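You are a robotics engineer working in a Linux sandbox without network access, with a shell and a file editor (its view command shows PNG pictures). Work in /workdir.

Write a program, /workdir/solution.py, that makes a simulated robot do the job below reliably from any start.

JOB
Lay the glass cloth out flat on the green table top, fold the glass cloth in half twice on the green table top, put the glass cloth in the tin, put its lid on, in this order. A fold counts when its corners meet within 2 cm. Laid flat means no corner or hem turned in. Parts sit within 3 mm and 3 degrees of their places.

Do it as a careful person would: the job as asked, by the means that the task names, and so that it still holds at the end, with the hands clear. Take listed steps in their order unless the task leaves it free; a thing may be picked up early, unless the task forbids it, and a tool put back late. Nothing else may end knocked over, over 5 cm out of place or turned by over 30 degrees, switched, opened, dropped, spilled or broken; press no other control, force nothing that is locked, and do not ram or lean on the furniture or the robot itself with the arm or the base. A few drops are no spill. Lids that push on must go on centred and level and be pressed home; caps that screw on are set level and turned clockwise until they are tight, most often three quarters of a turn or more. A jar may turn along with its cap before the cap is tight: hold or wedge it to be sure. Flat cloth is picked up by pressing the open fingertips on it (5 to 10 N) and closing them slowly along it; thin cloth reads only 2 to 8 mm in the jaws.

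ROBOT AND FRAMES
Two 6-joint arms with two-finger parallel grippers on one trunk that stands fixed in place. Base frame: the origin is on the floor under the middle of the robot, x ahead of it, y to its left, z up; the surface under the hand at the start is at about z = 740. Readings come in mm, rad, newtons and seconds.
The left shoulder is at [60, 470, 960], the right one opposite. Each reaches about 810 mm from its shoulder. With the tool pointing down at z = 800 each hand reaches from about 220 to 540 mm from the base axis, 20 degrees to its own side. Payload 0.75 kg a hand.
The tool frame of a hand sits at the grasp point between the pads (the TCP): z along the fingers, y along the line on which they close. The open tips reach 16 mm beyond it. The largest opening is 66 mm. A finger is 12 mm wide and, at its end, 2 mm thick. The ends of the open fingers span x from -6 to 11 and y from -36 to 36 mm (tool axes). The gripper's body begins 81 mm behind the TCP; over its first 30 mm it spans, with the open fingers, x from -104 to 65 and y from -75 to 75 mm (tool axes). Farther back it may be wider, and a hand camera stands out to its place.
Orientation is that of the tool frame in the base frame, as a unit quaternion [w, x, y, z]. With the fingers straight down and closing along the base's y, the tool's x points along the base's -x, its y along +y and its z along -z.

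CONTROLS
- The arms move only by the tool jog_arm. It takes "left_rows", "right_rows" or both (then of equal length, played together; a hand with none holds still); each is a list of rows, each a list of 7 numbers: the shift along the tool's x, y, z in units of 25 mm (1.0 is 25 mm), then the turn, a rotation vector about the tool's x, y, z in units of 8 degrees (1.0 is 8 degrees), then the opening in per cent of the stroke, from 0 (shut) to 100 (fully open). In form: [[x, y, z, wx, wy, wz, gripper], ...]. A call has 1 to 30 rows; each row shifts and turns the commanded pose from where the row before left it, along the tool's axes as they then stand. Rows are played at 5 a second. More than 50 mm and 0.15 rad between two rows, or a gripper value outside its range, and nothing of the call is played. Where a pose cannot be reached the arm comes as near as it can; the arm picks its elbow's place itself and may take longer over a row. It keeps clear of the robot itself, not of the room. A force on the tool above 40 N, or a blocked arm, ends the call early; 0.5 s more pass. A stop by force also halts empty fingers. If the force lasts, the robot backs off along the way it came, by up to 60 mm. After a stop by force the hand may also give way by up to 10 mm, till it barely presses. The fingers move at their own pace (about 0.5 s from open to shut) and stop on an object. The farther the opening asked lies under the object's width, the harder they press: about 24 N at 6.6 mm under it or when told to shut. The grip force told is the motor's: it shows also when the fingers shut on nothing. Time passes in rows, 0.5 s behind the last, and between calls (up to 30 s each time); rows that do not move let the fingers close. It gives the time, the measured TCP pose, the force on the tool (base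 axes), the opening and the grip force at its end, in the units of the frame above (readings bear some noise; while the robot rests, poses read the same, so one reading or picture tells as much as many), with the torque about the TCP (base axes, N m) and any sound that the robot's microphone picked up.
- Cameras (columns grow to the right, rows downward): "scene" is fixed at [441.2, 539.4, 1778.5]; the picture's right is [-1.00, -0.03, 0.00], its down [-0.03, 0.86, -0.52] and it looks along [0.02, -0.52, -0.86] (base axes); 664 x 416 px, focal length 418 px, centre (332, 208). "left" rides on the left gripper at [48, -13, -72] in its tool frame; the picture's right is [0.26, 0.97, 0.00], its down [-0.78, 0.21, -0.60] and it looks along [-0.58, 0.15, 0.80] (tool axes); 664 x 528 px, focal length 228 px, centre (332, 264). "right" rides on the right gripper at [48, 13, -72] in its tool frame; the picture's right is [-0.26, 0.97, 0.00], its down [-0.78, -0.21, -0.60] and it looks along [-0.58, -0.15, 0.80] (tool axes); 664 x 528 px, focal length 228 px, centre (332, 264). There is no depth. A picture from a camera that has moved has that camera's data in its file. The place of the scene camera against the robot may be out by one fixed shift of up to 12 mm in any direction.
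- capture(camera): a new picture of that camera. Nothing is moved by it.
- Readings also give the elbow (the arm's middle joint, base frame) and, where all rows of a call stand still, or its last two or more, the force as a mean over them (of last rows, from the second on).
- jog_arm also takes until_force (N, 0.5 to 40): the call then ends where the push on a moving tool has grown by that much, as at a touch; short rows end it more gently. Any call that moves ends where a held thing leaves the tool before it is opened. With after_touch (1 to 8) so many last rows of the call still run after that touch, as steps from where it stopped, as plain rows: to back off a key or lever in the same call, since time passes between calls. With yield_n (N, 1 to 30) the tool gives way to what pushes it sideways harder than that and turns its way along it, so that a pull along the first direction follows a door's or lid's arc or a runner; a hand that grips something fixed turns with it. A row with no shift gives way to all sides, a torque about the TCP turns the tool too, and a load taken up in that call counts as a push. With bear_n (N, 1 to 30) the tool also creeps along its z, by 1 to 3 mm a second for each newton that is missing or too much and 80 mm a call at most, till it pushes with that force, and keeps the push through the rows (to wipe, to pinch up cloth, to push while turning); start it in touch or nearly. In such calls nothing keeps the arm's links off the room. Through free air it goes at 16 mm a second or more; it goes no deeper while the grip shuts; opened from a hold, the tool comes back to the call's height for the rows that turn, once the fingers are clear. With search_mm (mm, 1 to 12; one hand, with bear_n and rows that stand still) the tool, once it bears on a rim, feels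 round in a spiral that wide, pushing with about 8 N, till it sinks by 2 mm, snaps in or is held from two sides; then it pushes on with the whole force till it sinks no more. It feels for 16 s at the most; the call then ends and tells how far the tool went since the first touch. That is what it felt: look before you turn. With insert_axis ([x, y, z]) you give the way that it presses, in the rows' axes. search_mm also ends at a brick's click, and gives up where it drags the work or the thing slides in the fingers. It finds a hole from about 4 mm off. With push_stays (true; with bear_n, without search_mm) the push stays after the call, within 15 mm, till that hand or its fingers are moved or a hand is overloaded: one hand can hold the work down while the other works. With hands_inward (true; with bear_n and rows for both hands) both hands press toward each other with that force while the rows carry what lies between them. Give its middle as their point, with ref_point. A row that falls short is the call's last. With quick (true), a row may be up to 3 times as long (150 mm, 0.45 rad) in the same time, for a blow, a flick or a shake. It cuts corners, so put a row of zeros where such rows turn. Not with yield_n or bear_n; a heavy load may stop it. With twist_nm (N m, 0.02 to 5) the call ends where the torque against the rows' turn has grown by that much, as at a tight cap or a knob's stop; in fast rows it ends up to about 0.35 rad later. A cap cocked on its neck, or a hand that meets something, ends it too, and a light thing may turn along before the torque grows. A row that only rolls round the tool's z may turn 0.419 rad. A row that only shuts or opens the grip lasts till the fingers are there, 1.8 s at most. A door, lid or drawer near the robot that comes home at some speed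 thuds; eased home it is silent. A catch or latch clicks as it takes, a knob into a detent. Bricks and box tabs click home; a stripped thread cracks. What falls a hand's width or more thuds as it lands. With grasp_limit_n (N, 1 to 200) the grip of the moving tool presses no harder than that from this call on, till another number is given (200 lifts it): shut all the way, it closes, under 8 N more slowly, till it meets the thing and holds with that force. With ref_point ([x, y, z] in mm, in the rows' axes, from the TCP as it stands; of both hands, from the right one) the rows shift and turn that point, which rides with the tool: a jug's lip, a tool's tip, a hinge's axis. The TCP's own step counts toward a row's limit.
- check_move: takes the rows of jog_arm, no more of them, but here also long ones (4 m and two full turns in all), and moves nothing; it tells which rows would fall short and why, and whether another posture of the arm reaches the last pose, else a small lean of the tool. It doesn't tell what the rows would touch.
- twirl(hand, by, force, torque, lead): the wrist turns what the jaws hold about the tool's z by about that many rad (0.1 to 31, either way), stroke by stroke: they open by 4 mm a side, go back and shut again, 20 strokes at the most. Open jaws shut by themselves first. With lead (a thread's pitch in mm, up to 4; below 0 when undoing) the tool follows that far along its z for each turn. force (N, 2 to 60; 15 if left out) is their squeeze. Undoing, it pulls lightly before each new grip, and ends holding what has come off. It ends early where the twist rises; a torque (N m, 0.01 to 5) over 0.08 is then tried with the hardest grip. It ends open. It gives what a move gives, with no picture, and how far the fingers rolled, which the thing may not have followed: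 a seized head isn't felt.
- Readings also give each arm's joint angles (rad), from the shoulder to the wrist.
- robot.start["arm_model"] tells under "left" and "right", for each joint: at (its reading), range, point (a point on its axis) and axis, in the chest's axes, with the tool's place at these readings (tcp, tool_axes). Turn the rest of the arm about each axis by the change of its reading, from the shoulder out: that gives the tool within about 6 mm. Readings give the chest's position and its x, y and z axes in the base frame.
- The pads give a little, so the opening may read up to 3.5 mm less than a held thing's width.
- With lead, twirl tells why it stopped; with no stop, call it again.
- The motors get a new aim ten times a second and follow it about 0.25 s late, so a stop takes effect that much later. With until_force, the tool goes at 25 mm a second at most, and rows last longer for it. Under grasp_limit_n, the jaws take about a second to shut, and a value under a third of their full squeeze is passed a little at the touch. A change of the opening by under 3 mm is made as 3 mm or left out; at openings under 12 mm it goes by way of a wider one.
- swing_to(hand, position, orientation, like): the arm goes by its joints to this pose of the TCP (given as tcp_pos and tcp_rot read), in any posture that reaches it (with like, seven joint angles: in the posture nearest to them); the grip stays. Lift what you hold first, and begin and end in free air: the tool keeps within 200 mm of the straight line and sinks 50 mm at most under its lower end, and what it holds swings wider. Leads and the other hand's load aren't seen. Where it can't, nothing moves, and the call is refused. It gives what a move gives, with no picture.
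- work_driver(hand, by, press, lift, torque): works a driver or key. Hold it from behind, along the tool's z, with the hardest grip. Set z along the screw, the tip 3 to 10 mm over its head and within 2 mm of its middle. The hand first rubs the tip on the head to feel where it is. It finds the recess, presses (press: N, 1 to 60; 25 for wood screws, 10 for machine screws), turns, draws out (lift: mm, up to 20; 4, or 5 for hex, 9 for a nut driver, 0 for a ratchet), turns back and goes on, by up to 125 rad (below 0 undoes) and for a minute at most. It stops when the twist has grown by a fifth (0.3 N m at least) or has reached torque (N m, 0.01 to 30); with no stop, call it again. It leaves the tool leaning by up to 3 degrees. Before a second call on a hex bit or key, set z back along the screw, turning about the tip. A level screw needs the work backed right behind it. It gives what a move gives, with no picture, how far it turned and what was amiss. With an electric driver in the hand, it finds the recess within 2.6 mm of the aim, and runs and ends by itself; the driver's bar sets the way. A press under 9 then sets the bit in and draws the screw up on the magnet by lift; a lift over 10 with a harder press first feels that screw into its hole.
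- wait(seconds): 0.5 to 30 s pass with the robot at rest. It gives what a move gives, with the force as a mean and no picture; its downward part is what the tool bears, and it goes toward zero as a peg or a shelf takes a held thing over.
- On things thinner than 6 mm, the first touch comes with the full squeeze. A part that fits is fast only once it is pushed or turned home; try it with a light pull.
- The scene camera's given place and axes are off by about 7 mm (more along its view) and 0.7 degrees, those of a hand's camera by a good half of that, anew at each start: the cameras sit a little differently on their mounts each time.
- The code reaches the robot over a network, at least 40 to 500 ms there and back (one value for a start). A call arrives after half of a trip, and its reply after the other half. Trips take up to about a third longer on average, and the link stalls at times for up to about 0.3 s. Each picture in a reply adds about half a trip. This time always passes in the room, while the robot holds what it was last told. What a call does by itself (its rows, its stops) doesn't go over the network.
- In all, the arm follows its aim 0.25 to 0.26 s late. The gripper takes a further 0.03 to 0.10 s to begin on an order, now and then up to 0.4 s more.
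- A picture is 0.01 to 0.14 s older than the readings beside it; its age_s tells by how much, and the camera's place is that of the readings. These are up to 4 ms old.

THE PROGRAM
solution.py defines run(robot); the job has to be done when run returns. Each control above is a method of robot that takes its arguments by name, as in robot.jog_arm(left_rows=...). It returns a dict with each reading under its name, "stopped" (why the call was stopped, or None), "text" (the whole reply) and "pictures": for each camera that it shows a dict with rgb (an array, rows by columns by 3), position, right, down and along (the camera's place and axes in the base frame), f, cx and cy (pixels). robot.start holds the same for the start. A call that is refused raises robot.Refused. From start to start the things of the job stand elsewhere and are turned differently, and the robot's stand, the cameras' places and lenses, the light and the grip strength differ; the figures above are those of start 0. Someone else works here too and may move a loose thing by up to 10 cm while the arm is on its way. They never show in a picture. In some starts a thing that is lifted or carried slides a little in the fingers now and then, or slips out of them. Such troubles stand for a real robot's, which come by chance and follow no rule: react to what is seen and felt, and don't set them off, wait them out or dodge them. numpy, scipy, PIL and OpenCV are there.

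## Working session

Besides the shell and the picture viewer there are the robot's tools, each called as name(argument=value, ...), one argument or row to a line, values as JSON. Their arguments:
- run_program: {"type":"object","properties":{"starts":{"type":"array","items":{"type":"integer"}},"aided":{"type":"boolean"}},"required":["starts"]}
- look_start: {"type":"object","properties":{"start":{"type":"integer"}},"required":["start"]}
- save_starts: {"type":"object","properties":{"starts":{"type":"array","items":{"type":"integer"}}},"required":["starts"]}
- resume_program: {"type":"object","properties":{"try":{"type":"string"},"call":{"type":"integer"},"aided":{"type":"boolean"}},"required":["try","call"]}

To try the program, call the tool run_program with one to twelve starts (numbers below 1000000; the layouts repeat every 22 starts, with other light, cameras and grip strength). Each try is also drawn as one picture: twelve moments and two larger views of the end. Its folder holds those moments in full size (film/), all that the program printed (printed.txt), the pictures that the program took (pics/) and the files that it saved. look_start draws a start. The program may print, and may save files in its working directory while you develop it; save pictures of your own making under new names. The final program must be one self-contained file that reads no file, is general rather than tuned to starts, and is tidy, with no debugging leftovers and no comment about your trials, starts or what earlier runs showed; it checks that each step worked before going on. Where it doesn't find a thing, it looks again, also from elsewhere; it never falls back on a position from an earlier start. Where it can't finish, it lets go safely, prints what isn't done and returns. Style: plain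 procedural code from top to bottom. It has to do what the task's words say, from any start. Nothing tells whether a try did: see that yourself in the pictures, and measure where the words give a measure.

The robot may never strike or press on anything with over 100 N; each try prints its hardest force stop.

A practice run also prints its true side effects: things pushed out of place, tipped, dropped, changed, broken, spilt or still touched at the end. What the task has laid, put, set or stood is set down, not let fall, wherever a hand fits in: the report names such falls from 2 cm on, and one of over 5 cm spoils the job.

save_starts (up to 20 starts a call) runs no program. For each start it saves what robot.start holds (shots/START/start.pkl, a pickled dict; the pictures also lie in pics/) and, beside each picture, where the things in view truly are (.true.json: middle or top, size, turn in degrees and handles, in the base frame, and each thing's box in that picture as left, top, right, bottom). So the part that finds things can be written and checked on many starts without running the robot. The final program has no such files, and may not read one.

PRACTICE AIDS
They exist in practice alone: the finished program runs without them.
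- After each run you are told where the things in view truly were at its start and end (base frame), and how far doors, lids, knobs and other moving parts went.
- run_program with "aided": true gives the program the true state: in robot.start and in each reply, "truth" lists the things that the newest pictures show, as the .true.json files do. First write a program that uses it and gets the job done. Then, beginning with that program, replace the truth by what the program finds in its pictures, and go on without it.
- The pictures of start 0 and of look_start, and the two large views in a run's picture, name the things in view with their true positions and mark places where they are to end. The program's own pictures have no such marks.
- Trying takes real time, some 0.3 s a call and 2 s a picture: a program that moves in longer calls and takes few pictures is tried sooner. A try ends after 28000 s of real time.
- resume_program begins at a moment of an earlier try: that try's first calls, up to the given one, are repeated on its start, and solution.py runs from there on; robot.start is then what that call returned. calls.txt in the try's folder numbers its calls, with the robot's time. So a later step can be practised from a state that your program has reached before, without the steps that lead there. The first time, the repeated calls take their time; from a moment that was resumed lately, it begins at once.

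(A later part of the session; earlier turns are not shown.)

```bash
cd /workdir; cat dev/parts/p1* dev/parts/p2*
```

```text
"""Lay the glass cloth flat, fold it twice, put it in the tin and put the lid on.

Lengths are in mm and angles in degrees; places are in the base frame. The pose
of a hand is the point between its fingertips together with the tool's axes.
"""
from itertools import product

import cv2
import numpy as np
from scipy.ndimage import gaussian_filter1d, map_coordinates
from scipy.optimize import least_squares
from scipy.spatial.transform import Rotation

HANDS = ("left", "right")
SIDE = {"left": 1.0, "right": -1.0}
OTHER = {"left": "right", "right": "left"}
UP = np.array([0.0, 0.0, 1.0])

# The arms and their grippers.
UPPER_ARM, FOREARM, WRIST_TO_TCP = 305.9, 300.0, 200.0
STROKE = 66.0
TIP = np.array([4.0, 0.0, 16.0])
GRIPPER_HULL = np.array([[x, s * y, z] for s in (1, -1) for x, y, z in (
    (56, 27, -64), (68, 27, -80), (44, 51, -80), (20, 75, -81), (-20, 75, -81), (-62, 50, -81),
    (-104, 25, -81), (-132, 25, -105), (37, 40, -55), (18, 54, -40), (-18, 54, -40))], float)
FINGER_HULL = np.array([[4, y, z] for y in (-16, 16) for z in (16, -24)], float)
GRIPPER_BALLS = np.array([
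    (0, 0, -5, 20), (0, 22, -50, 20), (0, -22, -50, 20), (58, 0, -76, 32), (-50, 0, -118, 20),
    (-102, 0, -116, 33), (0, 0, -130, 38), (0, 0, -165, 40), (0, 0, -200, 45),
    *((0, y, -95, 22) for y in (-60, -30, 0, 30, 60))], float)
BALL_RADII = np.r_[GRIPPER_BALLS[:, 3], np.full(5, 48.0)]
STAND_FRONT, STAND_TOP = 184.0, 865.0

# The things of the job.
TABLE = 740.0
CLOTH, STRIPE, STRIPE_PITCH, PLY = 346.0, 8.0, 43.7, 1.1
TIN_HALF, TIN_FLOOR, TIN_RIM = 112.7, 744.0, 790.0
LID_HALF, LID_PLATE, KNOB_TOP, KNOB_WIDTH = 114.0, 751.0, 774.0, 24.0

state = {}


class Unfinished(Exception):
    """A step of the job cannot be done."""


# ---------------------------------------------------------------- geometry

def unit(v):
    return np.asarray(v, float) / (np.linalg.norm(v, axis=-1, keepdims=True) + 1e-9)


def dot(a, b):
    return (a * b).sum(axis=-1)


def distance(a, b):
    return np.linalg.norm(np.subtract(a, b), axis=-1)


def at(xy, z):
    return np.array([xy[0], xy[1], z], float)


def direction(angle):
    return np.array([np.cos(np.radians(angle)), np.sin(np.radians(angle))])


def bearing(v):
    return np.degrees(np.arctan2(v[1], v[0]))


def wrapped(angle, period=360.0):
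    return (angle + period / 2) % period - period / 2


def about_z(angle):
    return Rotation.from_euler("z", angle, degrees=True).as_matrix()


def tool_axes(heading, tilt=0.0, roll=0.0):
    """Fingers down, leaning by tilt toward heading and closing across it; roll leans them sideways."""
    angles = np.stack(np.broadcast_arrays(heading, roll, np.negative(tilt)), axis=-1)
    return Rotation.from_euler("ZXY", angles, degrees=True).as_matrix() @ np.diag([-1.0, 1.0, -1.0])


def heading_of(axes):
    return bearing(axes[:, 1]) - 90


def angle_between(axes, other):
    return np.degrees(np.arccos(np.clip(((axes * other).sum(axis=(-1, -2)) - 1) / 2, -1, 1)))


# ---------------------------------------------------------------- arm model

def azimuth(hand, place):
    return bearing(np.asarray(place)[:2] - state["shoulder"][hand][:2])


def joint_lines(hand, tcp, axes):
    """Axis and a point on it for each of the six joints, from the shoulder out."""
    shoulder, fingers = state["shoulder"][hand], axes[..., 2]
    wrist = tcp - WRIST_TO_TCP * fingers
    arm = wrist - shoulder
    out, span = unit(arm * [1, 1, 0]), np.linalg.norm(arm, axis=-1)
    cosine = (span ** 2 + UPPER_ARM ** 2 - FOREARM ** 2) / (2 * span * UPPER_ARM)
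    rise = (np.arctan2(arm[..., 2], dot(arm, out)) + np.arccos(np.minimum(cosine, 1.0)))[..., None]
    elbow = shoulder + UPPER_ARM * (np.cos(rise) * out + np.sin(rise) * UP)
    forearm, across = unit(wrist - elbow), np.cross(UP, out)
    return [(UP, shoulder), (across, shoulder), (across, elbow), (forearm, wrist),
            (unit(np.cross(forearm, fingers)), wrist), (fingers, wrist)]


def wrist_roll(hand, tip, axes):
    bend = joint_lines(hand, tip - axes @ TIP, axes)[4][0]
    return np.degrees(np.arctan2(dot(bend, axes[..., 0]), dot(bend, axes[..., 1])))


def within_reach(hand, tip, axes, margin=0.0):
    lines = joint_lines(hand, tip - axes @ TIP, axes)
    (_, shoulder), (across, _), (_, elbow), (forearm, wrist), (bend, _), (fingers, _) = lines
    return ((distance(wrist, shoulder) < 586 - margin) & (elbow[..., 2] > shoulder[2] + 60)
            & (dot(forearm, fingers) > -0.5) & (dot(forearm, fingers) < 0.975)
            & (dot(bend, across) > 0.25) & (np.abs(wrist_roll(hand, tip, axes)) < 150))


def misalignment(lines, offsets):
    """Rigid motion of the tool that results from offsets of the joint readings."""
    turn, shift = np.eye(3), np.zeros(3)
    for (axis, point), offset in list(zip(lines, offsets))[::-1]:
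        step = cv2.Rodrigues(np.radians(offset) * axis)[0]
        turn, shift = step @ turn, step @ (shift - point) + point
    return turn, shift


def read_pose(hand):
    w, x, y, z = state["readings"][hand + "_tcp_rot"]
    return (np.array(state["readings"][hand + "_tcp_pos"], float),
            Rotation.from_quat([x, y, z, w]).as_matrix())


def corrected(hand, tcp, axes):
    turn, shift = misalignment(joint_lines(hand, tcp, axes), state["offsets"][hand])
    return turn @ (tcp + axes @ TIP) + shift, turn @ axes


def pose_of(hand):
    """Where the fingertips truly are."""
    return corrected(hand, *read_pose(hand))


def aim_of(hand):
    """Where the fingertips were last sent."""
    return corrected(hand, *state["aim"][hand])


def as_read(hand, tip, axes):
    """The readings at which the fingertips truly have this pose."""
    tcp, read = tip - axes @ TIP, axes
    for _ in range(4):
        turn, shift = misalignment(joint_lines(hand, tcp, read), state["offsets"][hand])
        tcp, read = turn.T @ (tip - axes @ TIP - shift), turn.T @ axes
    return tcp, read


def turn_between(hand, start, end):
    """The turn from one pose to another (in tool axes) that does not pass the wrist's stop."""
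    turn = Rotation.from_matrix(start[1].T @ end[1]).as_rotvec()
    (base, roll), (last_base, last_roll) = (
        (azimuth(hand, tip), wrapped(heading_of(axes) - azimuth(hand, tip)))
        for tip, axes in (start[:2], end[:2]))
    swing = wrapped(last_base - base) + last_roll - roll
    if abs(swing) > 100 and swing * (start[1] @ turn)[2] < 0:
        turn -= 2 * np.pi * unit(turn)
    return turn


def on_gripper(tip, axes, points):
    """Where points given in the tool's frame are."""
    return tip + (points - TIP) @ np.swapaxes(axes, -1, -2)


def clear_of_things(tip, axes):
    """Whether the gripper stays off the table, the stand and the tin's walls."""
    body, fingers = on_gripper(tip, axes, GRIPPER_HULL), on_gripper(tip, axes, FINGER_HULL)
    blocked = (body[..., 2] < TABLE + 20) | (body[..., 0] < STAND_FRONT) & (body[..., 2] < STAND_TOP)
    blocked = blocked.any(axis=-1)
    for points, inside in ((body, 0), (fingers, TIN_HALF - 12)) if "tin" in state else ():
        off_centre = square_distance(points[..., :2], state["tin"])
        blocked |= ((off_centre > inside) & (off_centre < TIN_HALF + 12)
                    & (points[..., 2] < TIN_RIM + 10)).any(axis=-1)
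    return ~blocked


def square_distance(points, place):
    """Half the side of the square about place (x, y, yaw) on which each point lies."""
    return np.abs((points - place[:2]) @ about_z(place[2])[:2, :2]).max(axis=-1)


def least_tilt(hand, tip, heading, low=0, high=45, margin=0.0):
    """The most upright tilt with which the hand gets there, or None."""
    for tilt in range(low, high + 1, 3):
        axes = tool_axes(heading, tilt)
        if within_reach(hand, tip, axes, margin):
            return tilt if clear_of_things(tip, axes) else None
    return None


def arm_balls(hand, tip, axes):
    """The centres of balls with BALL_RADII that cover the gripper and the forearm."""
    (_, elbow), (_, wrist) = joint_lines(hand, tip - axes @ TIP, axes)[2:4]
    return np.concatenate([on_gripper(tip, axes, GRIPPER_BALLS[:, :3]),
                           np.linspace(wrist, elbow, 6, axis=-2)[..., 1:, :]], axis=-2)


def gap_between(one, other):
    """The free space between two arms given as balls; one may be a stack of them."""
    return (distance(one[..., None, :], other) - BALL_RADII[:, None] - BALL_RADII).min(axis=(-1, -2))


def postures(hand, tip, candidates, costs, margin=0.0):
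    """Those of the candidate axes with which a hand can be at tip and their costs, cheapest first."""
    usable = within_reach(hand, tip, candidates, margin) & clear_of_things(tip, candidates)
    order = np.flatnonzero(usable & np.isfinite(costs))
    order = order[np.argsort(costs[order])][:500]
    return candidates[order], costs[order]


def keep_apart(tips, ways):
    """The cheapest postures in which the hands don't touch, as (axes by hand, cost), or None.

    A hand that has no ways given is taken to be parked.
    """
    if not all(len(costs) for _, costs in ways.values()):
        return None
    tips = {hand: tips.get(hand, parking(hand)[0]) for hand in HANDS}
    (left, left_costs), (right, right_costs) = (ways.get(hand, (parking(hand)[1][None], [0.0])) for hand in HANDS)
    left_balls = arm_balls("left", tips["left"], left)
    best, least = None, np.inf
    for axes, cost, balls in zip(right, right_costs, arm_balls("right", tips["right"], right)):
        count = np.searchsorted(left_costs, least - cost)
        if count == 0:
            break
        gaps = gap_between(left_balls[:count], balls)
        totals = np.where(gaps > 20, 1.5 * np.maximum(40 - gaps, 0) + left_costs[:count] + cost, np.inf)
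        if totals.min() < least:
            best, least = {"left": left[np.argmin(totals)], "right": axes}, totals.min()
    return best and ({hand: best[hand] for hand in ways}, least)


# ---------------------------------------------------------------- moving

def grip_width(hand):
    return state["readings"][hand + "_grip_width"]


def follow(paths, speed=240.0, rest=0, **options):
    """Take hands through their waypoints (tip, axes, opening); None keeps a value.

    The hands' paths have equally many waypoints and are played together.
    Returns False if the motion was stopped early.
    """
    rows = {hand: [] for hand in paths}
    for waypoints in zip(*paths.values()):
        legs, count = {}, 1
        for hand, (tip, axes, opening) in zip(paths, waypoints):
            last_tip, last_axes = aim_of(hand)
            start = state["aim"][hand]
            goal = start if tip is None and axes is None else as_read(
                hand, last_tip if tip is None else np.asarray(tip, float), last_axes if axes is None else axes)
            shift = goal[0] - start[0]
            turn = turn_between(hand, start, goal)
            count = max(count, int(np.linalg.norm(shift) / (speed / 5)) + 1,
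                        int(np.degrees(np.linalg.norm(turn)) / 8.4) + 1)
            legs[hand] = (start[1], shift, turn)
            state["aim"][hand] = goal
            if opening is not None:
                state["opening"][hand] = min(100.0, 100.0 * opening / STROKE)
        for hand, (axes, shift, turn) in legs.items():
            for _ in range(count):
                row = [*(axes.T @ shift / count / 25), *(np.degrees(turn) / count / 8)]
                rows[hand].append([round(float(v), 5) for v in row + [state["opening"][hand]]])
                axes = axes @ cv2.Rodrigues(turn / count)[0]
    for hand in rows:
        rows[hand] += [[0.0] * 6 + [float(state["opening"][hand])]] * rest
    arrived = True
    for first in range(0, len(next(iter(rows.values()))), 30):
        batch = {hand + "_rows": rows[hand][first:first + 30] for hand in rows}
        reply = state["readings"] = state["robot"].jog_arm(**batch, **options)
        arrived = not reply["stopped"] and "out of reach" not in reply["text"]
        if not arrived:
            break
    if not arrived or any(distance(read_pose(hand)[0], state["aim"][hand][0]) > 45 for hand in paths):
        note("LOST", reply["stopped"], [(h, read_pose(h)[0], state["aim"][h][0]) for h in paths], [l for l in reply["text"].split("\n") if not l.startswith(("left_", "right_", "chest", "time", "truth"))][:3])  #D
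        lose_aim(paths)
        arrived = False
    trace(paths)  #D
    return arrived


def lose_aim(hands):
    """After a motion that ended early, all that is known of the hands' aims is where they are."""
    for hand in hands:
        state["aim"][hand] = read_pose(hand)
        state["adrift"].add(hand)


def regain_aim(hand):
    """Send a hand in free air to its aim outright, so that later steps start from a known pose."""
    tcp, axes = state["aim"][hand]
    try:
        state["readings"] = state["robot"].swing_to(
            hand=hand, position=tcp.tolist(), like=[*state["readings"][hand + "_joint angles"][:-1], 0.0],
            orientation=np.roll(Rotation.from_matrix(axes).as_quat(), 1).tolist())
        state["adrift"].discard(hand)
    except state["robot"].Refused as refusal:
        note("REFUSED", refusal)  #D
        lose_aim([hand])


def move(goals, speed=240.0, rest=0, **options):
    return follow({hand: [goal] for hand, goal in goals.items()}, speed, rest, **options)


def set_grip(hands, opening):
    """Open or shut the fingers; if a stop halts them on the way, they are told again."""
    return any(move({hand: (None, None, opening) for hand in hands}, rest=1) for _ in range(3))


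def come_down(hand, tip, axes, tolerance):
    """Lower a hand onto a pose in free air, which friction and weight hold it off.

    Each descent comes the same way and allows for what the last one missed by.
    """
    aim, aside = tip + 5 * UP, at(8 * direction(azimuth(hand, tip) + 90), 0)
    for _ in range(5):
        follow({hand: [(aim + aside + 30 * UP, axes, None), (aim + 14 * UP, None, None), (aim, None, None)]},
               speed=80, rest=2)
        miss = tip - pose_of(hand)[0]
        note("came down", miss)  #D
        if np.linalg.norm(miss * [1, 1, 0.5]) < tolerance:
            return
        aim = aim + np.clip(miss, -12, 12)


def parking(hand):
    """A pose back over the stand, out of the scene camera's view of the table."""
    return np.array([150.0, SIDE[hand] * 200, 930.0]), tool_axes(-SIDE[hand] * 70), STROKE


def drawn_in(hand, tip, axes):
    """The tip, or if the arm can't stretch so far, a point that much nearer the shoulder."""
    inward = at(unit(state["shoulder"][hand][:2] - tip[:2]), 0)
    return next((tip + step * inward for step in range(0, 90, 10)
                 if within_reach(hand, tip + step * inward, axes)), tip)


def route(hand, start, goal, height):
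    """Waypoints from one pose to another by way of that height."""
    far = distance(goal[0][:2], start[0][:2]) > 60
    rise, over = (drawn_in(hand, at(tip, max(tip[2], height)), axes) if far else tip
                  for tip, axes in (start[:2], goal[:2]))
    return [(rise, start[1], None), (over, *goal[1:]), goal]


def crowding(stages, height):
    """How badly the arms get in each other's way if they go to these goals in turn."""
    poses, total = {hand: aim_of(hand) for hand in HANDS}, 0.0
    for goals in stages:
        paths = {hand: route(hand, poses[hand], goals[hand], height) for hand in goals}
        for leg in range(3):
            ends = dict(poses, **{hand: paths[hand][leg][:2] for hand in goals})
            for share in np.linspace(0.125, 1, 8):
                balls = []
                for hand in HANDS:
                    (tip, axes), end = poses[hand], ends[hand][0]
                    turn = cv2.Rodrigues(share * turn_between(hand, poses[hand], ends[hand]))[0]
                    balls.append(arm_balls(hand, tip + share * (end - tip), axes @ turn))
                total += max(14 - gap_between(*balls), 0)
            poses = ends
    return total


def travel(goals, height=880.0):
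    """Go to poses (tip, axes, opening), one hand after the other if they would meet."""
    choices = [[goals]]
    for hand in goals:
        other = OTHER[hand]
        in_turn = [{hand: goals[hand]}] + ([{other: goals[other]}] if other in goals else [])
        choices += [in_turn, [{other: parking(other)}] + in_turn]
    if crowding(choices[0], height) > 0:
        choices.sort(key=lambda stages: crowding(stages, height) + 3 * len(stages))
        note("crowded", [(len(s), crowding(s, height)) for s in choices])  #D
    for stage in choices[0]:
        if not any(follow({hand: route(hand, aim_of(hand), goal, height + extra)
                           for hand, goal in stage.items()}) for extra in (0, 30)):
            for hand in stage:
                if aim_of(hand)[0][2] > TABLE + 130 and state["opening"][hand] > 0:
                    state["aim"][hand] = as_read(hand, *parking(hand)[:2])
                    regain_aim(hand)
            return False
        for hand in state["adrift"] & set(stage):
            regain_aim(hand)
    return True


def park(hands):
    return travel({hand: parking(hand) for hand in hands}, height=920.0)

# ---------------------------------------------------------------- pictures

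def colour_classes(shot):
    """Sort the pixels into green table, blue tinware and white or red cloth.

    The tin's pale lining is told from cloth by a narrower margin, which holds only in the tin.
    """
    smooth = cv2.GaussianBlur(shot["rgb"].astype(np.float32), (0, 0), 0.7)
    log = np.log(smooth + 6)
    green = log[..., 1] - (log[..., 0] + log[..., 2]) / 2
    blue = log[..., 2] - log[..., 0]
    table = (green > 0.14) & (smooth[..., 1] > 70)
    if shot["camera"] not in state["table colour"] or table.mean() > 0.2:
        state["table colour"][shot["camera"]] = [
            np.median(channel[table]) for channel in (green, blue, smooth[..., 1])]
    green0, blue0, light = state["table colour"][shot["camera"]]
    shot["smooth"], shot["light"] = smooth, light
    shot["green"] = (green > green0 - 0.11) & (smooth[..., 1] > 0.2 * light)
    shot["blue"] = ~shot["green"] & (blue > blue0 + 0.14) & (smooth[..., 2] > 0.12 * light)
    shot["white"] = ~shot["green"] & (blue < blue0 + 0.06) & (smooth.max(axis=2) > 0.55 * light)
    shot["lining"] = (blue > blue0 - 0.025) & (smooth[..., 2] > 0.4 * light)
    red = log[..., 0] - log[..., 1]
    shot["red"] = np.clip(red - np.median(red[shot["white"]]) if shot["white"].any() else red, 0, 0.5)


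def prepare(camera, picture):
    shot = {"camera": camera, "rgb": picture["rgb"], "f": picture["f"],
            "centre": np.array([picture["cx"], picture["cy"]], float),
            "position": np.array(picture["position"], float),
            "axes": np.array([picture[k] for k in ("right", "down", "along")], float).T}
    colour_classes(shot)
    if camera in HANDS:
        shot["tcp"], shot["tool"] = read_pose(camera)
        shot["lines"] = joint_lines(camera, shot["tcp"], shot["tool"])
        if grip_width(camera) > 60:
            measure_mount(shot)
    return shot


def snap(camera):
    reply = state["robot"].capture(camera=camera)
    record(camera, reply)  #D
    return prepare(camera, reply["pictures"][camera])


def camera_pose(shot):
    """The calibrated place and axes of the camera that took the picture."""
    camera = shot["camera"]
    offsets = state["offsets"][camera]
    if camera == "scene":
        turn = cv2.Rodrigues(np.radians(offsets[3:]))[0]
        return shot["position"] + offsets[:3], turn @ shot["axes"]
    turn, shift = misalignment(shot["lines"], offsets)
    position = shot["position"] + shot["tool"] @ state["mount"][camera]
    return turn @ position + shift, turn @ shot["axes"]


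def project(shot, points, camera=None):
    position, axes = camera or camera_pose(shot)
    seen = (points - position) @ axes
    return seen[..., :2] / np.maximum(seen[..., 2:], 1.0) * shot["f"] + shot["centre"]


def on_plane(shot, pixels, z):
    """Where the rays through these pixels meet the level plane at height z."""
    position, axes = camera_pose(shot)
    flat = (np.atleast_2d(pixels) - shot["centre"]) / shot["f"]
    rays = np.c_[flat, np.ones(len(flat))] @ axes.T
    return position[:2] + rays[:, :2] * (z - position[2]) / np.minimum(rays[:, 2:], -0.05)


def measure_mount(shot):
    """Learn how the camera sits on its hand from the open fingertips in the picture."""
    hand = shot["camera"]
    half = grip_width(hand) / 2 + 0.5
    tips = shot["tcp"] + np.array([[8.6, half, 16.7], [8.6, -half, 16.7]]) @ shot["tool"].T

    def seen_with(mount):
        return project(shot, tips, (shot["position"] + shot["tool"] @ mount, shot["axes"]))

    nominal, found = seen_with(np.zeros(3)), []
    for pixel, opposite in zip(nominal, nominal[::-1]):
        left, top = (pixel - 32).astype(int)
        window = shot["smooth"][top:top + 65, left:left + 65].max(axis=2)
        dark, bright = np.percentile(window, [6, 65])
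        if dark > 0.6 * bright:
            return
        rows, cols = np.nonzero(largest_blob(window < (dark + bright) / 2))
        end = np.argmax(0.6 * np.sign(opposite[0] - pixel[0]) * cols - rows)
        if min(cols[end], rows[end], 64 - cols[end]) < 3:
            return
        found.append([left + cols[end] + 0.5, top + rows[end] + 0.5])
    fit = least_squares(lambda mount: (seen_with(mount) - found).ravel(), np.zeros(3))
    if np.abs(fit.fun).max() < 2 and np.linalg.norm(fit.x) < 14:
        state["mounts seen"][hand].append(fit.x)
        state["mount"][hand] = np.median(state["mounts seen"][hand], axis=0)


def largest_blob(mask):
    count, labels, stats, _ = cv2.connectedComponentsWithStats(mask.astype(np.uint8))
    return labels == 1 + np.argmax(stats[1:, 4]) if count > 1 else mask


def outlines(mask):
    found, _ = cv2.findContours(mask.astype(np.uint8), cv2.RETR_EXTERNAL, cv2.CHAIN_APPROX_NONE)
    return sorted((c[:, 0] for c in found), key=cv2.contourArea, reverse=True)


def viewpoint(hand, target, standoff, heading=None, low=0):
    """A pose from which the hand's camera sees the target clear of the fingers."""
    headings = [azimuth(hand, target)] if heading is None else [heading, azimuth(hand, target)]
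    for heading in headings:
        for tilt in range(low, 66, 3):
            axes = tool_axes(heading, tilt)
            lens = target - standoff * axes @ unit([-0.085, 0.0, 1.0])
            tip = lens + axes @ (TIP - [48.0, 0.0, -72.0])
            if within_reach(hand, tip, axes):
                return tip, axes, STROKE
    raise Unfinished("a place is too far off to look at")


# ---------------------------------------------------------------- tin and lid

def solid(kind, place, lift=0.0):
    """Corners of the tin or of the lid's plate, standing at place (x, y, yaw)."""
    if kind == "tin":
        quarter, levels = [(TIN_HALF - 4.5, TIN_HALF), (TIN_HALF, TIN_HALF - 4.5)], (TABLE, TIN_RIM)
    else:
        quarter, levels = [(LID_HALF, LID_HALF)], (LID_PLATE - 2, LID_PLATE + 0.5)
    corners = np.array([[sx * x, sy * y, z + lift] for x, y in quarter
                        for sx in (1, -1) for sy in (1, -1) for z in levels])
    return corners @ about_z(place[2]).T + at(place, 0)


def hull_distance(corners, pixels):
    """Signed distance of each pixel from the convex outline of the corners."""
    hull = corners[cv2.convexHull(corners.astype(np.float32), returnPoints=False)[:, 0]]
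    sides = np.roll(hull, -1, axis=0) - hull
    normals = np.c_[sides[:, 1], -sides[:, 0]] / np.linalg.norm(sides, axis=1)[:, None]
    return (pixels @ normals.T - (normals * hull).sum(axis=1)).max(axis=1)


def blue_edge(shot, outline):
    """The parts of a blue blob's outline that border on the table, to a fraction of a pixel."""
    along = np.roll(outline, -4, axis=0) - np.roll(outline, 4, axis=0)
    normals = np.c_[-along[:, 1], along[:, 0]] / (np.linalg.norm(along, axis=1)[:, None] + 1e-9)
    probes = outline[:, None] + np.arange(-3, 4.1, 0.5)[:, None] * normals[:, None]
    rows, cols = probes[..., 1], probes[..., 0]
    blueness = shot["smooth"][..., 2] - shot["smooth"][..., 1]
    profile = map_coordinates(blueness, [rows, cols], order=1, mode="nearest")
    inner, outer = profile[:, :2].mean(axis=1), profile[:, -2:].mean(axis=1)
    on_table = map_coordinates(shot["green"].astype(np.uint8), [rows[:, -1], cols[:, -1]], order=0)
    share = np.clip((profile - outer[:, None]) / (inner - outer + 1e-6)[:, None], 0, 1)
    edge = outline + (share.sum(axis=1) * 0.5 - 3.25)[:, None] * normals + 0.5
    return edge[(on_table > 0) & (inner - outer > 15)]


def blue_blobs(shot):
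    """The outlines of all blue things in the picture, and their edges against the table."""
    blobs = [c for c in outlines(shot["blue"]) if cv2.contourArea(c) > 150]
    return blobs, np.vstack([np.zeros((0, 2))] + [blue_edge(shot, c) for c in blobs])


def shows_knob(shot, place):
    """Whether there is something dark where the knob of a lid at this place would be."""
    def brightness(radius, heights):
        probes = np.array([at(place[:2] + radius * direction(angle), z)
                           for angle in range(0, 360, 30) for z in heights])
        return map_coordinates(shot["smooth"][..., 2], project(shot, probes).T[::-1] - 0.5, order=1)

    note("knob", shot["camera"], place, np.percentile(brightness(6, (756, 764, 772)), 30) / np.median(brightness(45, [751])))  #D
    return np.percentile(brightness(6, (756, 764, 772)), 30) < 0.8 * np.median(brightness(45, [751]))


def find(shot, kind, near=None, lift=0.0):
    """Fit the tin or the lid, raised by lift, to the picture. Returns (place, edge pixels) or None."""
    top = lift + (TIN_RIM if kind == "tin" else LID_PLATE)
    blobs, edges = blue_blobs(shot)
    best = None
    for blob in blobs[:4]:
        spread = on_plane(shot, blob, top).astype(np.float32)
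        middle, size, yaw = cv2.minAreaRect(spread)
        starts = [np.array([*middle, yaw])] if 120 < max(size) < 400 else []
        if near is not None and np.median(square_distance(spread, near)) < 170:
            starts.append(np.array(near, float))
        for place in starts:
            for reach in (190, 165):
                edge = edges[square_distance(on_plane(shot, edges, top), place) < reach]
                if len(edge) < 60:
                    break
                edge = edge[::len(edge) // 150 + 1]
                fit = least_squares(lambda p: hull_distance(project(shot, solid(kind, p, lift)), edge),
                                    place, loss="soft_l1", f_scale=0.5)
                place = fit.x
            else:
                scale = np.linalg.norm(camera_pose(shot)[0] - at(place, top)) / shot["f"]
                misfit = np.percentile(np.abs(fit.fun), 70) * scale
                local = (on_plane(shot, edge, top) - place[:2]) @ about_z(place[2])[:2, :2]
                sure = 0.1 < np.mean(np.abs(local[:, 0]) > np.abs(local[:, 1])) < 0.9
                if near is None:
                    likely = shows_knob(shot, place) == (kind == "lid")
                else:
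                    likely = np.linalg.norm(place[:2] - near[:2]) < 150
                if sure and likely and misfit < 18 and (best is None or misfit < best[0]):
                    best = (misfit, place, edge[np.abs(fit.fun) * scale < 3 * misfit + 3])
    note("find", shot["camera"], kind, best and best[:2], best and len(best[2]))  #D
    return best and best[1:]


def calibrate():
    """Fit the scene camera's pose and the joints' offsets to all sightings of tin and lid.

    A sighting is a thing at rest with its edges in pictures from several cameras.
    """
    sightings, cameras = state["sightings"], ("scene",) + HANDS
    spread = np.array([7, 7, 8, 0.45, 0.45, 0.45] + [1.5, 0.6, 0.6, 3.5, 2.5, 4.0] * 2)
    working = {}
    for hand in HANDS:
        tcp = at(state["shoulder"][hand][:2] + 500 * direction(-SIDE[hand] * 40), TABLE + 20)
        working[hand] = tcp, joint_lines(hand, tcp, tool_axes(0))

    def misfits(values):
        state["offsets"].update(zip(cameras, values[:18].reshape(3, 6)))
        terms = [0.3 * values[:18] / spread]
        for hand, (tcp, lines) in working.items():
            turn, shift = misalignment(lines, state["offsets"][hand])
            terms.append(0.3 * (turn @ tcp + shift - tcp) / 4.0)
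        for sighting, place in zip(sightings, values[18:].reshape(-1, 3)):
            sighting["place"] = place
            for shot, edge in sighting["views"]:
                error = hull_distance(project(shot, solid(sighting["kind"], place)), edge)
                terms.append(error / (1 + error ** 2) ** 0.25 * np.sqrt(25 / len(edge)))
        return np.concatenate(terms)

    first = np.concatenate([state["offsets"][c] for c in cameras] + [s["place"] for s in sightings])
    fit = least_squares(misfits, first, max_nfev=25)
    misfits(fit.x)
    note("calibrated", state["offsets"], state["mount"], [s["place"] for s in sightings], fit.cost)  #D


def find_table(shot):
    """The green top's extent: least and greatest x and y."""
    green = cv2.morphologyEx(shot["green"].astype(np.uint8), cv2.MORPH_OPEN, np.ones((5, 5)))
    rim = on_plane(shot, outlines(green)[0] + 0.5, TABLE)
    return np.percentile(rim, [3, 97], axis=0)
```

```bash
cd /workdir; cat dev/parts/p3* dev/parts/p4*
```

```text
# ---------------------------------------------------------------- seeing the cloth

def table_view(shots, centre, half, cell, z=TABLE + 2):
    """A plan of the table about centre, each cell from the picture that sees it best.

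    It holds the cloth's outline in steps of 1 mm, counter-clockwise, for each point
    of it whether bare table is seen beside it, and how red the cloth is in each cell.
    """
    steps = np.arange(-half, half + cell / 2, cell)
    grid = np.dstack(np.meshgrid(centre[0] + steps, centre[1] + steps, [z]))
    best, share, red = np.zeros((3,) + grid.shape[:2])
    picture = np.zeros(grid.shape, np.uint8)  #D
    for shot in shots:
        pixels = (project(shot, grid) - 0.5).astype(np.float32)
        tinware = cv2.morphologyEx(shot["blue"].astype(np.uint8), cv2.MORPH_OPEN, np.ones((7, 7)))
        lining = shot["lining"] & (square_distance(np.asarray(centre)[:2], state["tin"]) < TIN_HALF)
        masks = shot["white"] & ~lining, shot["green"] | lining | (tinware > 0)
        known = cv2.morphologyEx((masks[0] | masks[1]).astype(np.uint8), cv2.MORPH_OPEN, np.ones((3, 3)))
        white, green = (cv2.remap((mask * known).astype(np.float32), pixels, None, cv2.INTER_LINEAR)
                        for mask in masks)
        ray = camera_pose(shot)[0] - grid
        merit = (white + green > 0.8) * ray[..., 2] ** 2 / np.linalg.norm(ray, axis=2) ** 3
        picture[(merit > best) | (best == 0)] = cv2.remap(shot["rgb"], pixels, None, cv2.INTER_LINEAR)[(merit > best) | (best == 0)]  #D
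        share = np.where(merit > best, white / (white + green + 1e-6), share)
        red = np.where(merit > best, cv2.remap(shot["red"], pixels, None, cv2.INTER_LINEAR), red)
        best = np.maximum(best, merit)
    on_top = np.all((grid[..., :2] > state["top"][0] + 8) & (grid[..., :2] < state["top"][1] + 3), axis=2)
    view = {"origin": grid[0, 0, :2], "cell": cell, "known": (best > 0) & on_top, "outline": None}
    view["rgb"] = picture  #D
    cloth = (view["known"] & (share > 0.5)).astype(np.uint8)
    bare = (view["known"] & (share <= 0.5)).astype(np.uint8)
    view["cloth"], view["red"] = cloth.astype(float), cloth * red
    size = 2 * int(1 + 4 / cell) + 1
    cloth = cv2.morphologyEx(cloth, cv2.MORPH_CLOSE, np.ones((size, size))) & (1 - bare)
    blobs = outlines(cloth)
    if not blobs or cv2.contourArea(blobs[0]) * cell ** 2 < 400:
        return view
    ring = blobs[0][::-1]
    seen = cv2.dilate(bare, np.ones((size + 4, size + 4)))[ring[:, 1], ring[:, 0]]
    ring = gaussian_filter1d(view["origin"] + cell * ring, 0.8, axis=0, mode="wrap")
    arc = np.r_[0, np.cumsum(np.linalg.norm(np.diff(ring, axis=0), axis=1))]
    even = np.arange(0.0, arc[-1])
    view["outline"] = np.c_[np.interp(even, arc, ring[:, 0]), np.interp(even, arc, ring[:, 1])]
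    view["seen"] = np.interp(even, arc, seen) > 0.5
    moments = cv2.moments(view["outline"].astype(np.float32))
    view["area"] = moments["m00"]
    view["centre"] = np.array([moments["m10"], moments["m01"]]) / moments["m00"]
    return view


def opening_angles(outline, span):
    """The inner angle at each point of an outline, between the points span mm either side."""
    ahead = np.roll(outline, -span, axis=0) - outline
    behind = np.roll(outline, span, axis=0) - outline
    angles = (bearing(behind.T) - bearing(ahead.T)) % 360
    return angles, bearing(ahead.T) + angles / 2


def corners_of(view, widest=150):
    """The pointed places of the cloth's outline."""
    outline = view["outline"]
    if outline is None:
        return []
    fine, _ = opening_angles(outline, 14)
    middle, inward = opening_angles(outline, 30)
    coarse, _ = opening_angles(outline, 60)
    pointed = (fine + middle) / 2
    corners = []
    for index in np.argsort(pointed):
        if pointed[index] > widest:
            break
        around = np.arange(index - 22, index + 23) % len(outline)
        if pointed[index] <= pointed[around].min() and view["seen"][around[10:-10]].mean() > 0.8:
            corners.append({"place": outline[index], "inward": inward[index], "index": index,
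                            "angles": np.array([fine[index], middle[index], coarse[index]])})
    return corners


def redness(view, starts, inward):
    """How red the cloth is, on average, along a line from each of the starts toward that bearing."""
    points = starts[:, None] + np.arange(6.0, 56.0)[:, None] * direction(inward)
    cells = ((points - view["origin"]) / view["cell"]).T[::-1]
    red, cloth = (map_coordinates(view[key], cells, order=1).sum(axis=0) for key in ("red", "cloth"))
    return red / np.maximum(cloth, 20)


def first_stripe(view, corner, along, across):
    """How far from a corner the stripes begin that cross one of its edges, and how regular they are (0 to 0.7)."""
    steps = np.arange(8.0, 8 + 2 * STRIPE_PITCH)
    red = redness(view, corner + steps[:, None] * along, bearing(across))
    wave = (red - red.mean()) @ np.exp(2j * np.pi * steps / STRIPE_PITCH)
    return np.angle(wave) / (2 * np.pi) * STRIPE_PITCH, abs(wave) / (np.abs(red - red.mean()).sum() + 1e-6)


def depth_inside(view, place, inward):
    """How far a place lies inside the edge of the cloth that has this inward direction, or None."""
    if view["outline"] is None:
        return None
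    run = np.array([inward[1], -inward[0]])
    heading = unit(np.roll(view["outline"], -3, axis=0) - np.roll(view["outline"], 3, axis=0))
    offsets = place - view["outline"]
    edge = view["seen"] & (heading @ run > 0.85) & (np.abs(offsets @ run) < 35)
    return np.median(offsets[edge] @ inward) if edge.sum() > 8 else None


def rectangle(view, angle):
    """The corners of a rectangle of cloth whose far side lies toward about that bearing.

    They are the near left, near right, far right and far left one, each where two sides
    would meet. A corner tells how far the cloth falls short of it and how bent the side after it is.
    """
    outline = view["outline"]
    angle += wrapped(cv2.minAreaRect(outline.astype(np.float32))[2] - angle, 90)
    ends = [np.argmax(outline @ direction(angle + turn)) for turn in (135, 225, 315, 45)]
    lines, bends = [], []
    for first, last in zip(ends, np.roll(ends, -1)):
        side = np.roll(outline, -first, axis=0)[:(last - first) % len(outline)]
        if len(side) < 60:
            return None
        side = side[len(side) // 7:-(len(side) // 7)]
        normal = np.linalg.svd(side - side.mean(axis=0), full_matrices=False)[2][1]
        lines.append(np.r_[normal, side.mean(axis=0) @ normal])
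        bends.append(np.abs(side @ normal - lines[-1][2]).max())
    meeting = np.stack([np.roll(lines, 1, axis=0), lines], axis=1)
    if np.abs(np.linalg.det(meeting[..., :2])).min() < 0.7:
        return None
    places = np.linalg.solve(meeting[..., :2], meeting[..., 2:])[..., 0]
    ahead = np.roll(places, -1, axis=0) - places
    inward = unit(ahead) - np.roll(unit(ahead), 1, axis=0)
    return [{"place": place, "inward": bearing(way), "side": np.linalg.norm(side), "bend": bend,
             "missing": -cv2.pointPolygonTest(outline.astype(np.float32), place.tolist(), True)}
            for place, way, side, bend in zip(places, inward, ahead, bends)]

# ---------------------------------------------------------------- the lid

def locate(kind):
    """The rough place of the tin or lid: from the scene camera, else from the hands."""
    found = find(snap("scene"), kind)
    if not found:
        park(HANDS)
        found = find(snap("scene"), kind)
    for hand in HANDS:
        for y in (350, 150, -50):
            if not found:
                park([OTHER[hand]])
                travel({hand: viewpoint(hand, np.array([450.0, SIDE[hand] * y, TABLE]), 480)})
                found = find(snap(hand), kind)
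    if not found:
        raise Unfinished("the %s is nowhere to be seen" % kind)
    return found[0]


def sight(kind, place, cameras):
    """Measure a thing with several cameras at once and calibrate them against it.

    Returns its place, or None if the first camera does not see it.
    """
    views = []
    for camera in cameras:
        shot = snap(camera)
        found = find(shot, kind, place)
        if found:
            views.append((shot, found[1]))
            place = found[0] if camera == cameras[0] else place
        elif camera == cameras[0]:
            return None
    state["sightings"].append({"kind": kind, "place": place, "views": views})
    calibrate()
    true_thing("tin" if kind == "tin" else "tin lid")  #D
    return state["sightings"][-1]["place"]


def measure_lid(hand, place):
    """Look at the lid from above with one hand and from the side with the other."""
    for _ in range(3):
        target = at(place, LID_PLATE)
        travel({hand: viewpoint(hand, target, 400),
                OTHER[hand]: viewpoint(OTHER[hand], target, 560, low=39)})
        seen = sight("lid", place, (hand, OTHER[hand], "scene"))
        if seen is not None:
            return seen
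        place = locate("lid")
    raise Unfinished("the lid cannot be measured")


def measure_tin(place):
    for _ in range(3):
        travel({"right": viewpoint("right", at(place, TIN_RIM), 380)})
        seen = sight("tin", place, ("right",))
        if seen is not None and np.linalg.norm(seen[:2] - place[:2]) < 45:
            state["tin"] = seen
            return
        place = locate("tin") if seen is None else seen
    raise Unfinished("the tin cannot be measured")


def holds_knob(hand):
    return abs(grip_width(hand) - KNOB_WIDTH) < 4.5


def knob_axes(hand, place):
    """The tool axes with which a hand takes the knob of a lid at that place."""
    heading = azimuth(hand, place)
    tilt = least_tilt(hand, at(place, KNOB_TOP), heading, margin=12)
    if tilt is None:
        raise Unfinished("the lid is out of reach")
    return tool_axes(heading, tilt)


def find_knob(shot, near, lift):
    """Where the knob stands, a hole in the blue of a lid raised by lift, or None."""
    blobs, nesting = cv2.findContours(shot["blue"].astype(np.uint8), cv2.RETR_CCOMP, cv2.CHAIN_APPROX_NONE)
    for blob, (*_, parent) in zip(blobs, nesting[0] if blobs else ()):
        rim = on_plane(shot, blob[:, 0] + 0.5, (LID_PLATE + KNOB_TOP) / 2 + lift + 2)
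        middle, size, _ = cv2.minAreaRect(rim.astype(np.float32))
        if parent >= 0 and 20 < min(size) < 33 and max(size) < 55 and distance(middle, near[:2]) < 90:
            return np.array(middle)
    return None


def take_knob(hand, place, lift=0.0, goal=None):
    """Grip the lid, which lies lift over the table, by its knob, in the posture for a goal. Returns where it lay."""
    for _ in range(5):
        axes, top = knob_axes(hand, place if goal is None else goal), KNOB_TOP + lift
        travel({hand: (at(place, top + 75), axes, STROKE)})
        shot = snap(hand)
        found, knob = find(shot, "lid", place, lift), find_knob(shot, place, lift)
        true_thing("tin lid"); note("knob at", knob)  #D
        if not found and knob is None:
            place = locate("lid")
            continue
        seen = found[0] if found else place
        if knob is not None and distance(knob, seen[:2]) > 8:
            seen = np.r_[knob, seen[2]]
        place, moved = seen, distance(seen[:2], place[:2])
        if moved > 25:
            continue
        tip = at(place, top - 7) + 8 * axes[:, 2]
        come_down(hand, tip, axes, tolerance=2.5)
        set_grip([hand], 0)
        if holds_knob(hand):
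            return place
        set_grip([hand], STROKE)
        move({hand: (tip + 90 * UP, axes, STROKE)})
    raise Unfinished("the lid's knob cannot be gripped")


def lid_carried_to(hand, place, goals):
    """The hand's pose that puts the gripped lid on the first goal (x, y, yaw) within reach."""
    tip, axes = pose_of(hand)
    axes = aim_of(hand)[1]
    for goal in goals:
        turns = wrapped(goal[2] - place[2], 90) + np.array([0, -90, 90])
        wanted = azimuth(hand, goal) - bearing(-axes[:, 0])
        for turn in sorted(turns, key=lambda t: abs(wrapped(t - wanted))):
            end = at(goal, 0) + about_z(turn) @ (tip - at(place, 0)), about_z(turn) @ axes
            if within_reach(hand, *end) and within_reach(hand, end[0] + 30 * UP, end[1]):
                return end
    raise Unfinished("there is no place for the lid within reach")


def shift_lid(hand, place, goals):
    """Move the lid over the table to one of the goals, low enough not to fall."""
    for _ in range(4):
        place = take_knob(hand, place)
        tip, axes = lid_carried_to(hand, place, goals)
        follow({hand: [(aim_of(hand)[0] + 28 * UP, None, None), (tip + 24 * UP, axes, None)]}, speed=150)
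        carried = holds_knob(hand)
        if carried:
            move({hand: (tip - 7 * UP, axes, None)}, speed=60)
        set_grip([hand], STROKE)
        move({hand: (tip + 95 * UP, axes, STROKE)})
        found = find(snap(hand), "lid", at(tip, goals[0][2]))
        true_thing("tin lid")  #D
        place = found[0] if found else locate("lid")
        if np.linalg.norm(place[:2] - tip[:2]) < 25 and abs(wrapped(place[2] - goals[0][2], 90)) < 12:
            return place
    raise Unfinished("the lid cannot be moved")


def beside_tin():
    """The y at which the free part of the table begins."""
    return solid("tin", state["tin"])[:, 1].max()


def make_room():
    """Find the things, choose where the cloth is to lie and put the lid aside."""
    park(HANDS)
    lid, tin = locate("lid"), locate("tin")
    lid = measure_lid("left", lid)
    measure_tin(tin)
    state["top"] = find_table(snap("scene"))
    side = state["top"][1, 1] - LID_HALF - 6
    nearest = beside_tin() + CLOTH / 2 + 40
    state["middle"] = max(nearest, min(0.0, side - LID_HALF - CLOTH / 2 - 42))
    note("top", state["top"], "middle", state["middle"])  #D
    y = min(side, state["middle"] + CLOTH / 2 + LID_HALF + 130)
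    if solid("lid", lid)[:, 1].min() < max(state["middle"], 50) + CLOTH / 2 + 60:
        lid = shift_lid("left", lid, [np.array([x, y, 0.0]) for x in (590, 570, 550, 530, 490)])
    state["lid"] = lid
```

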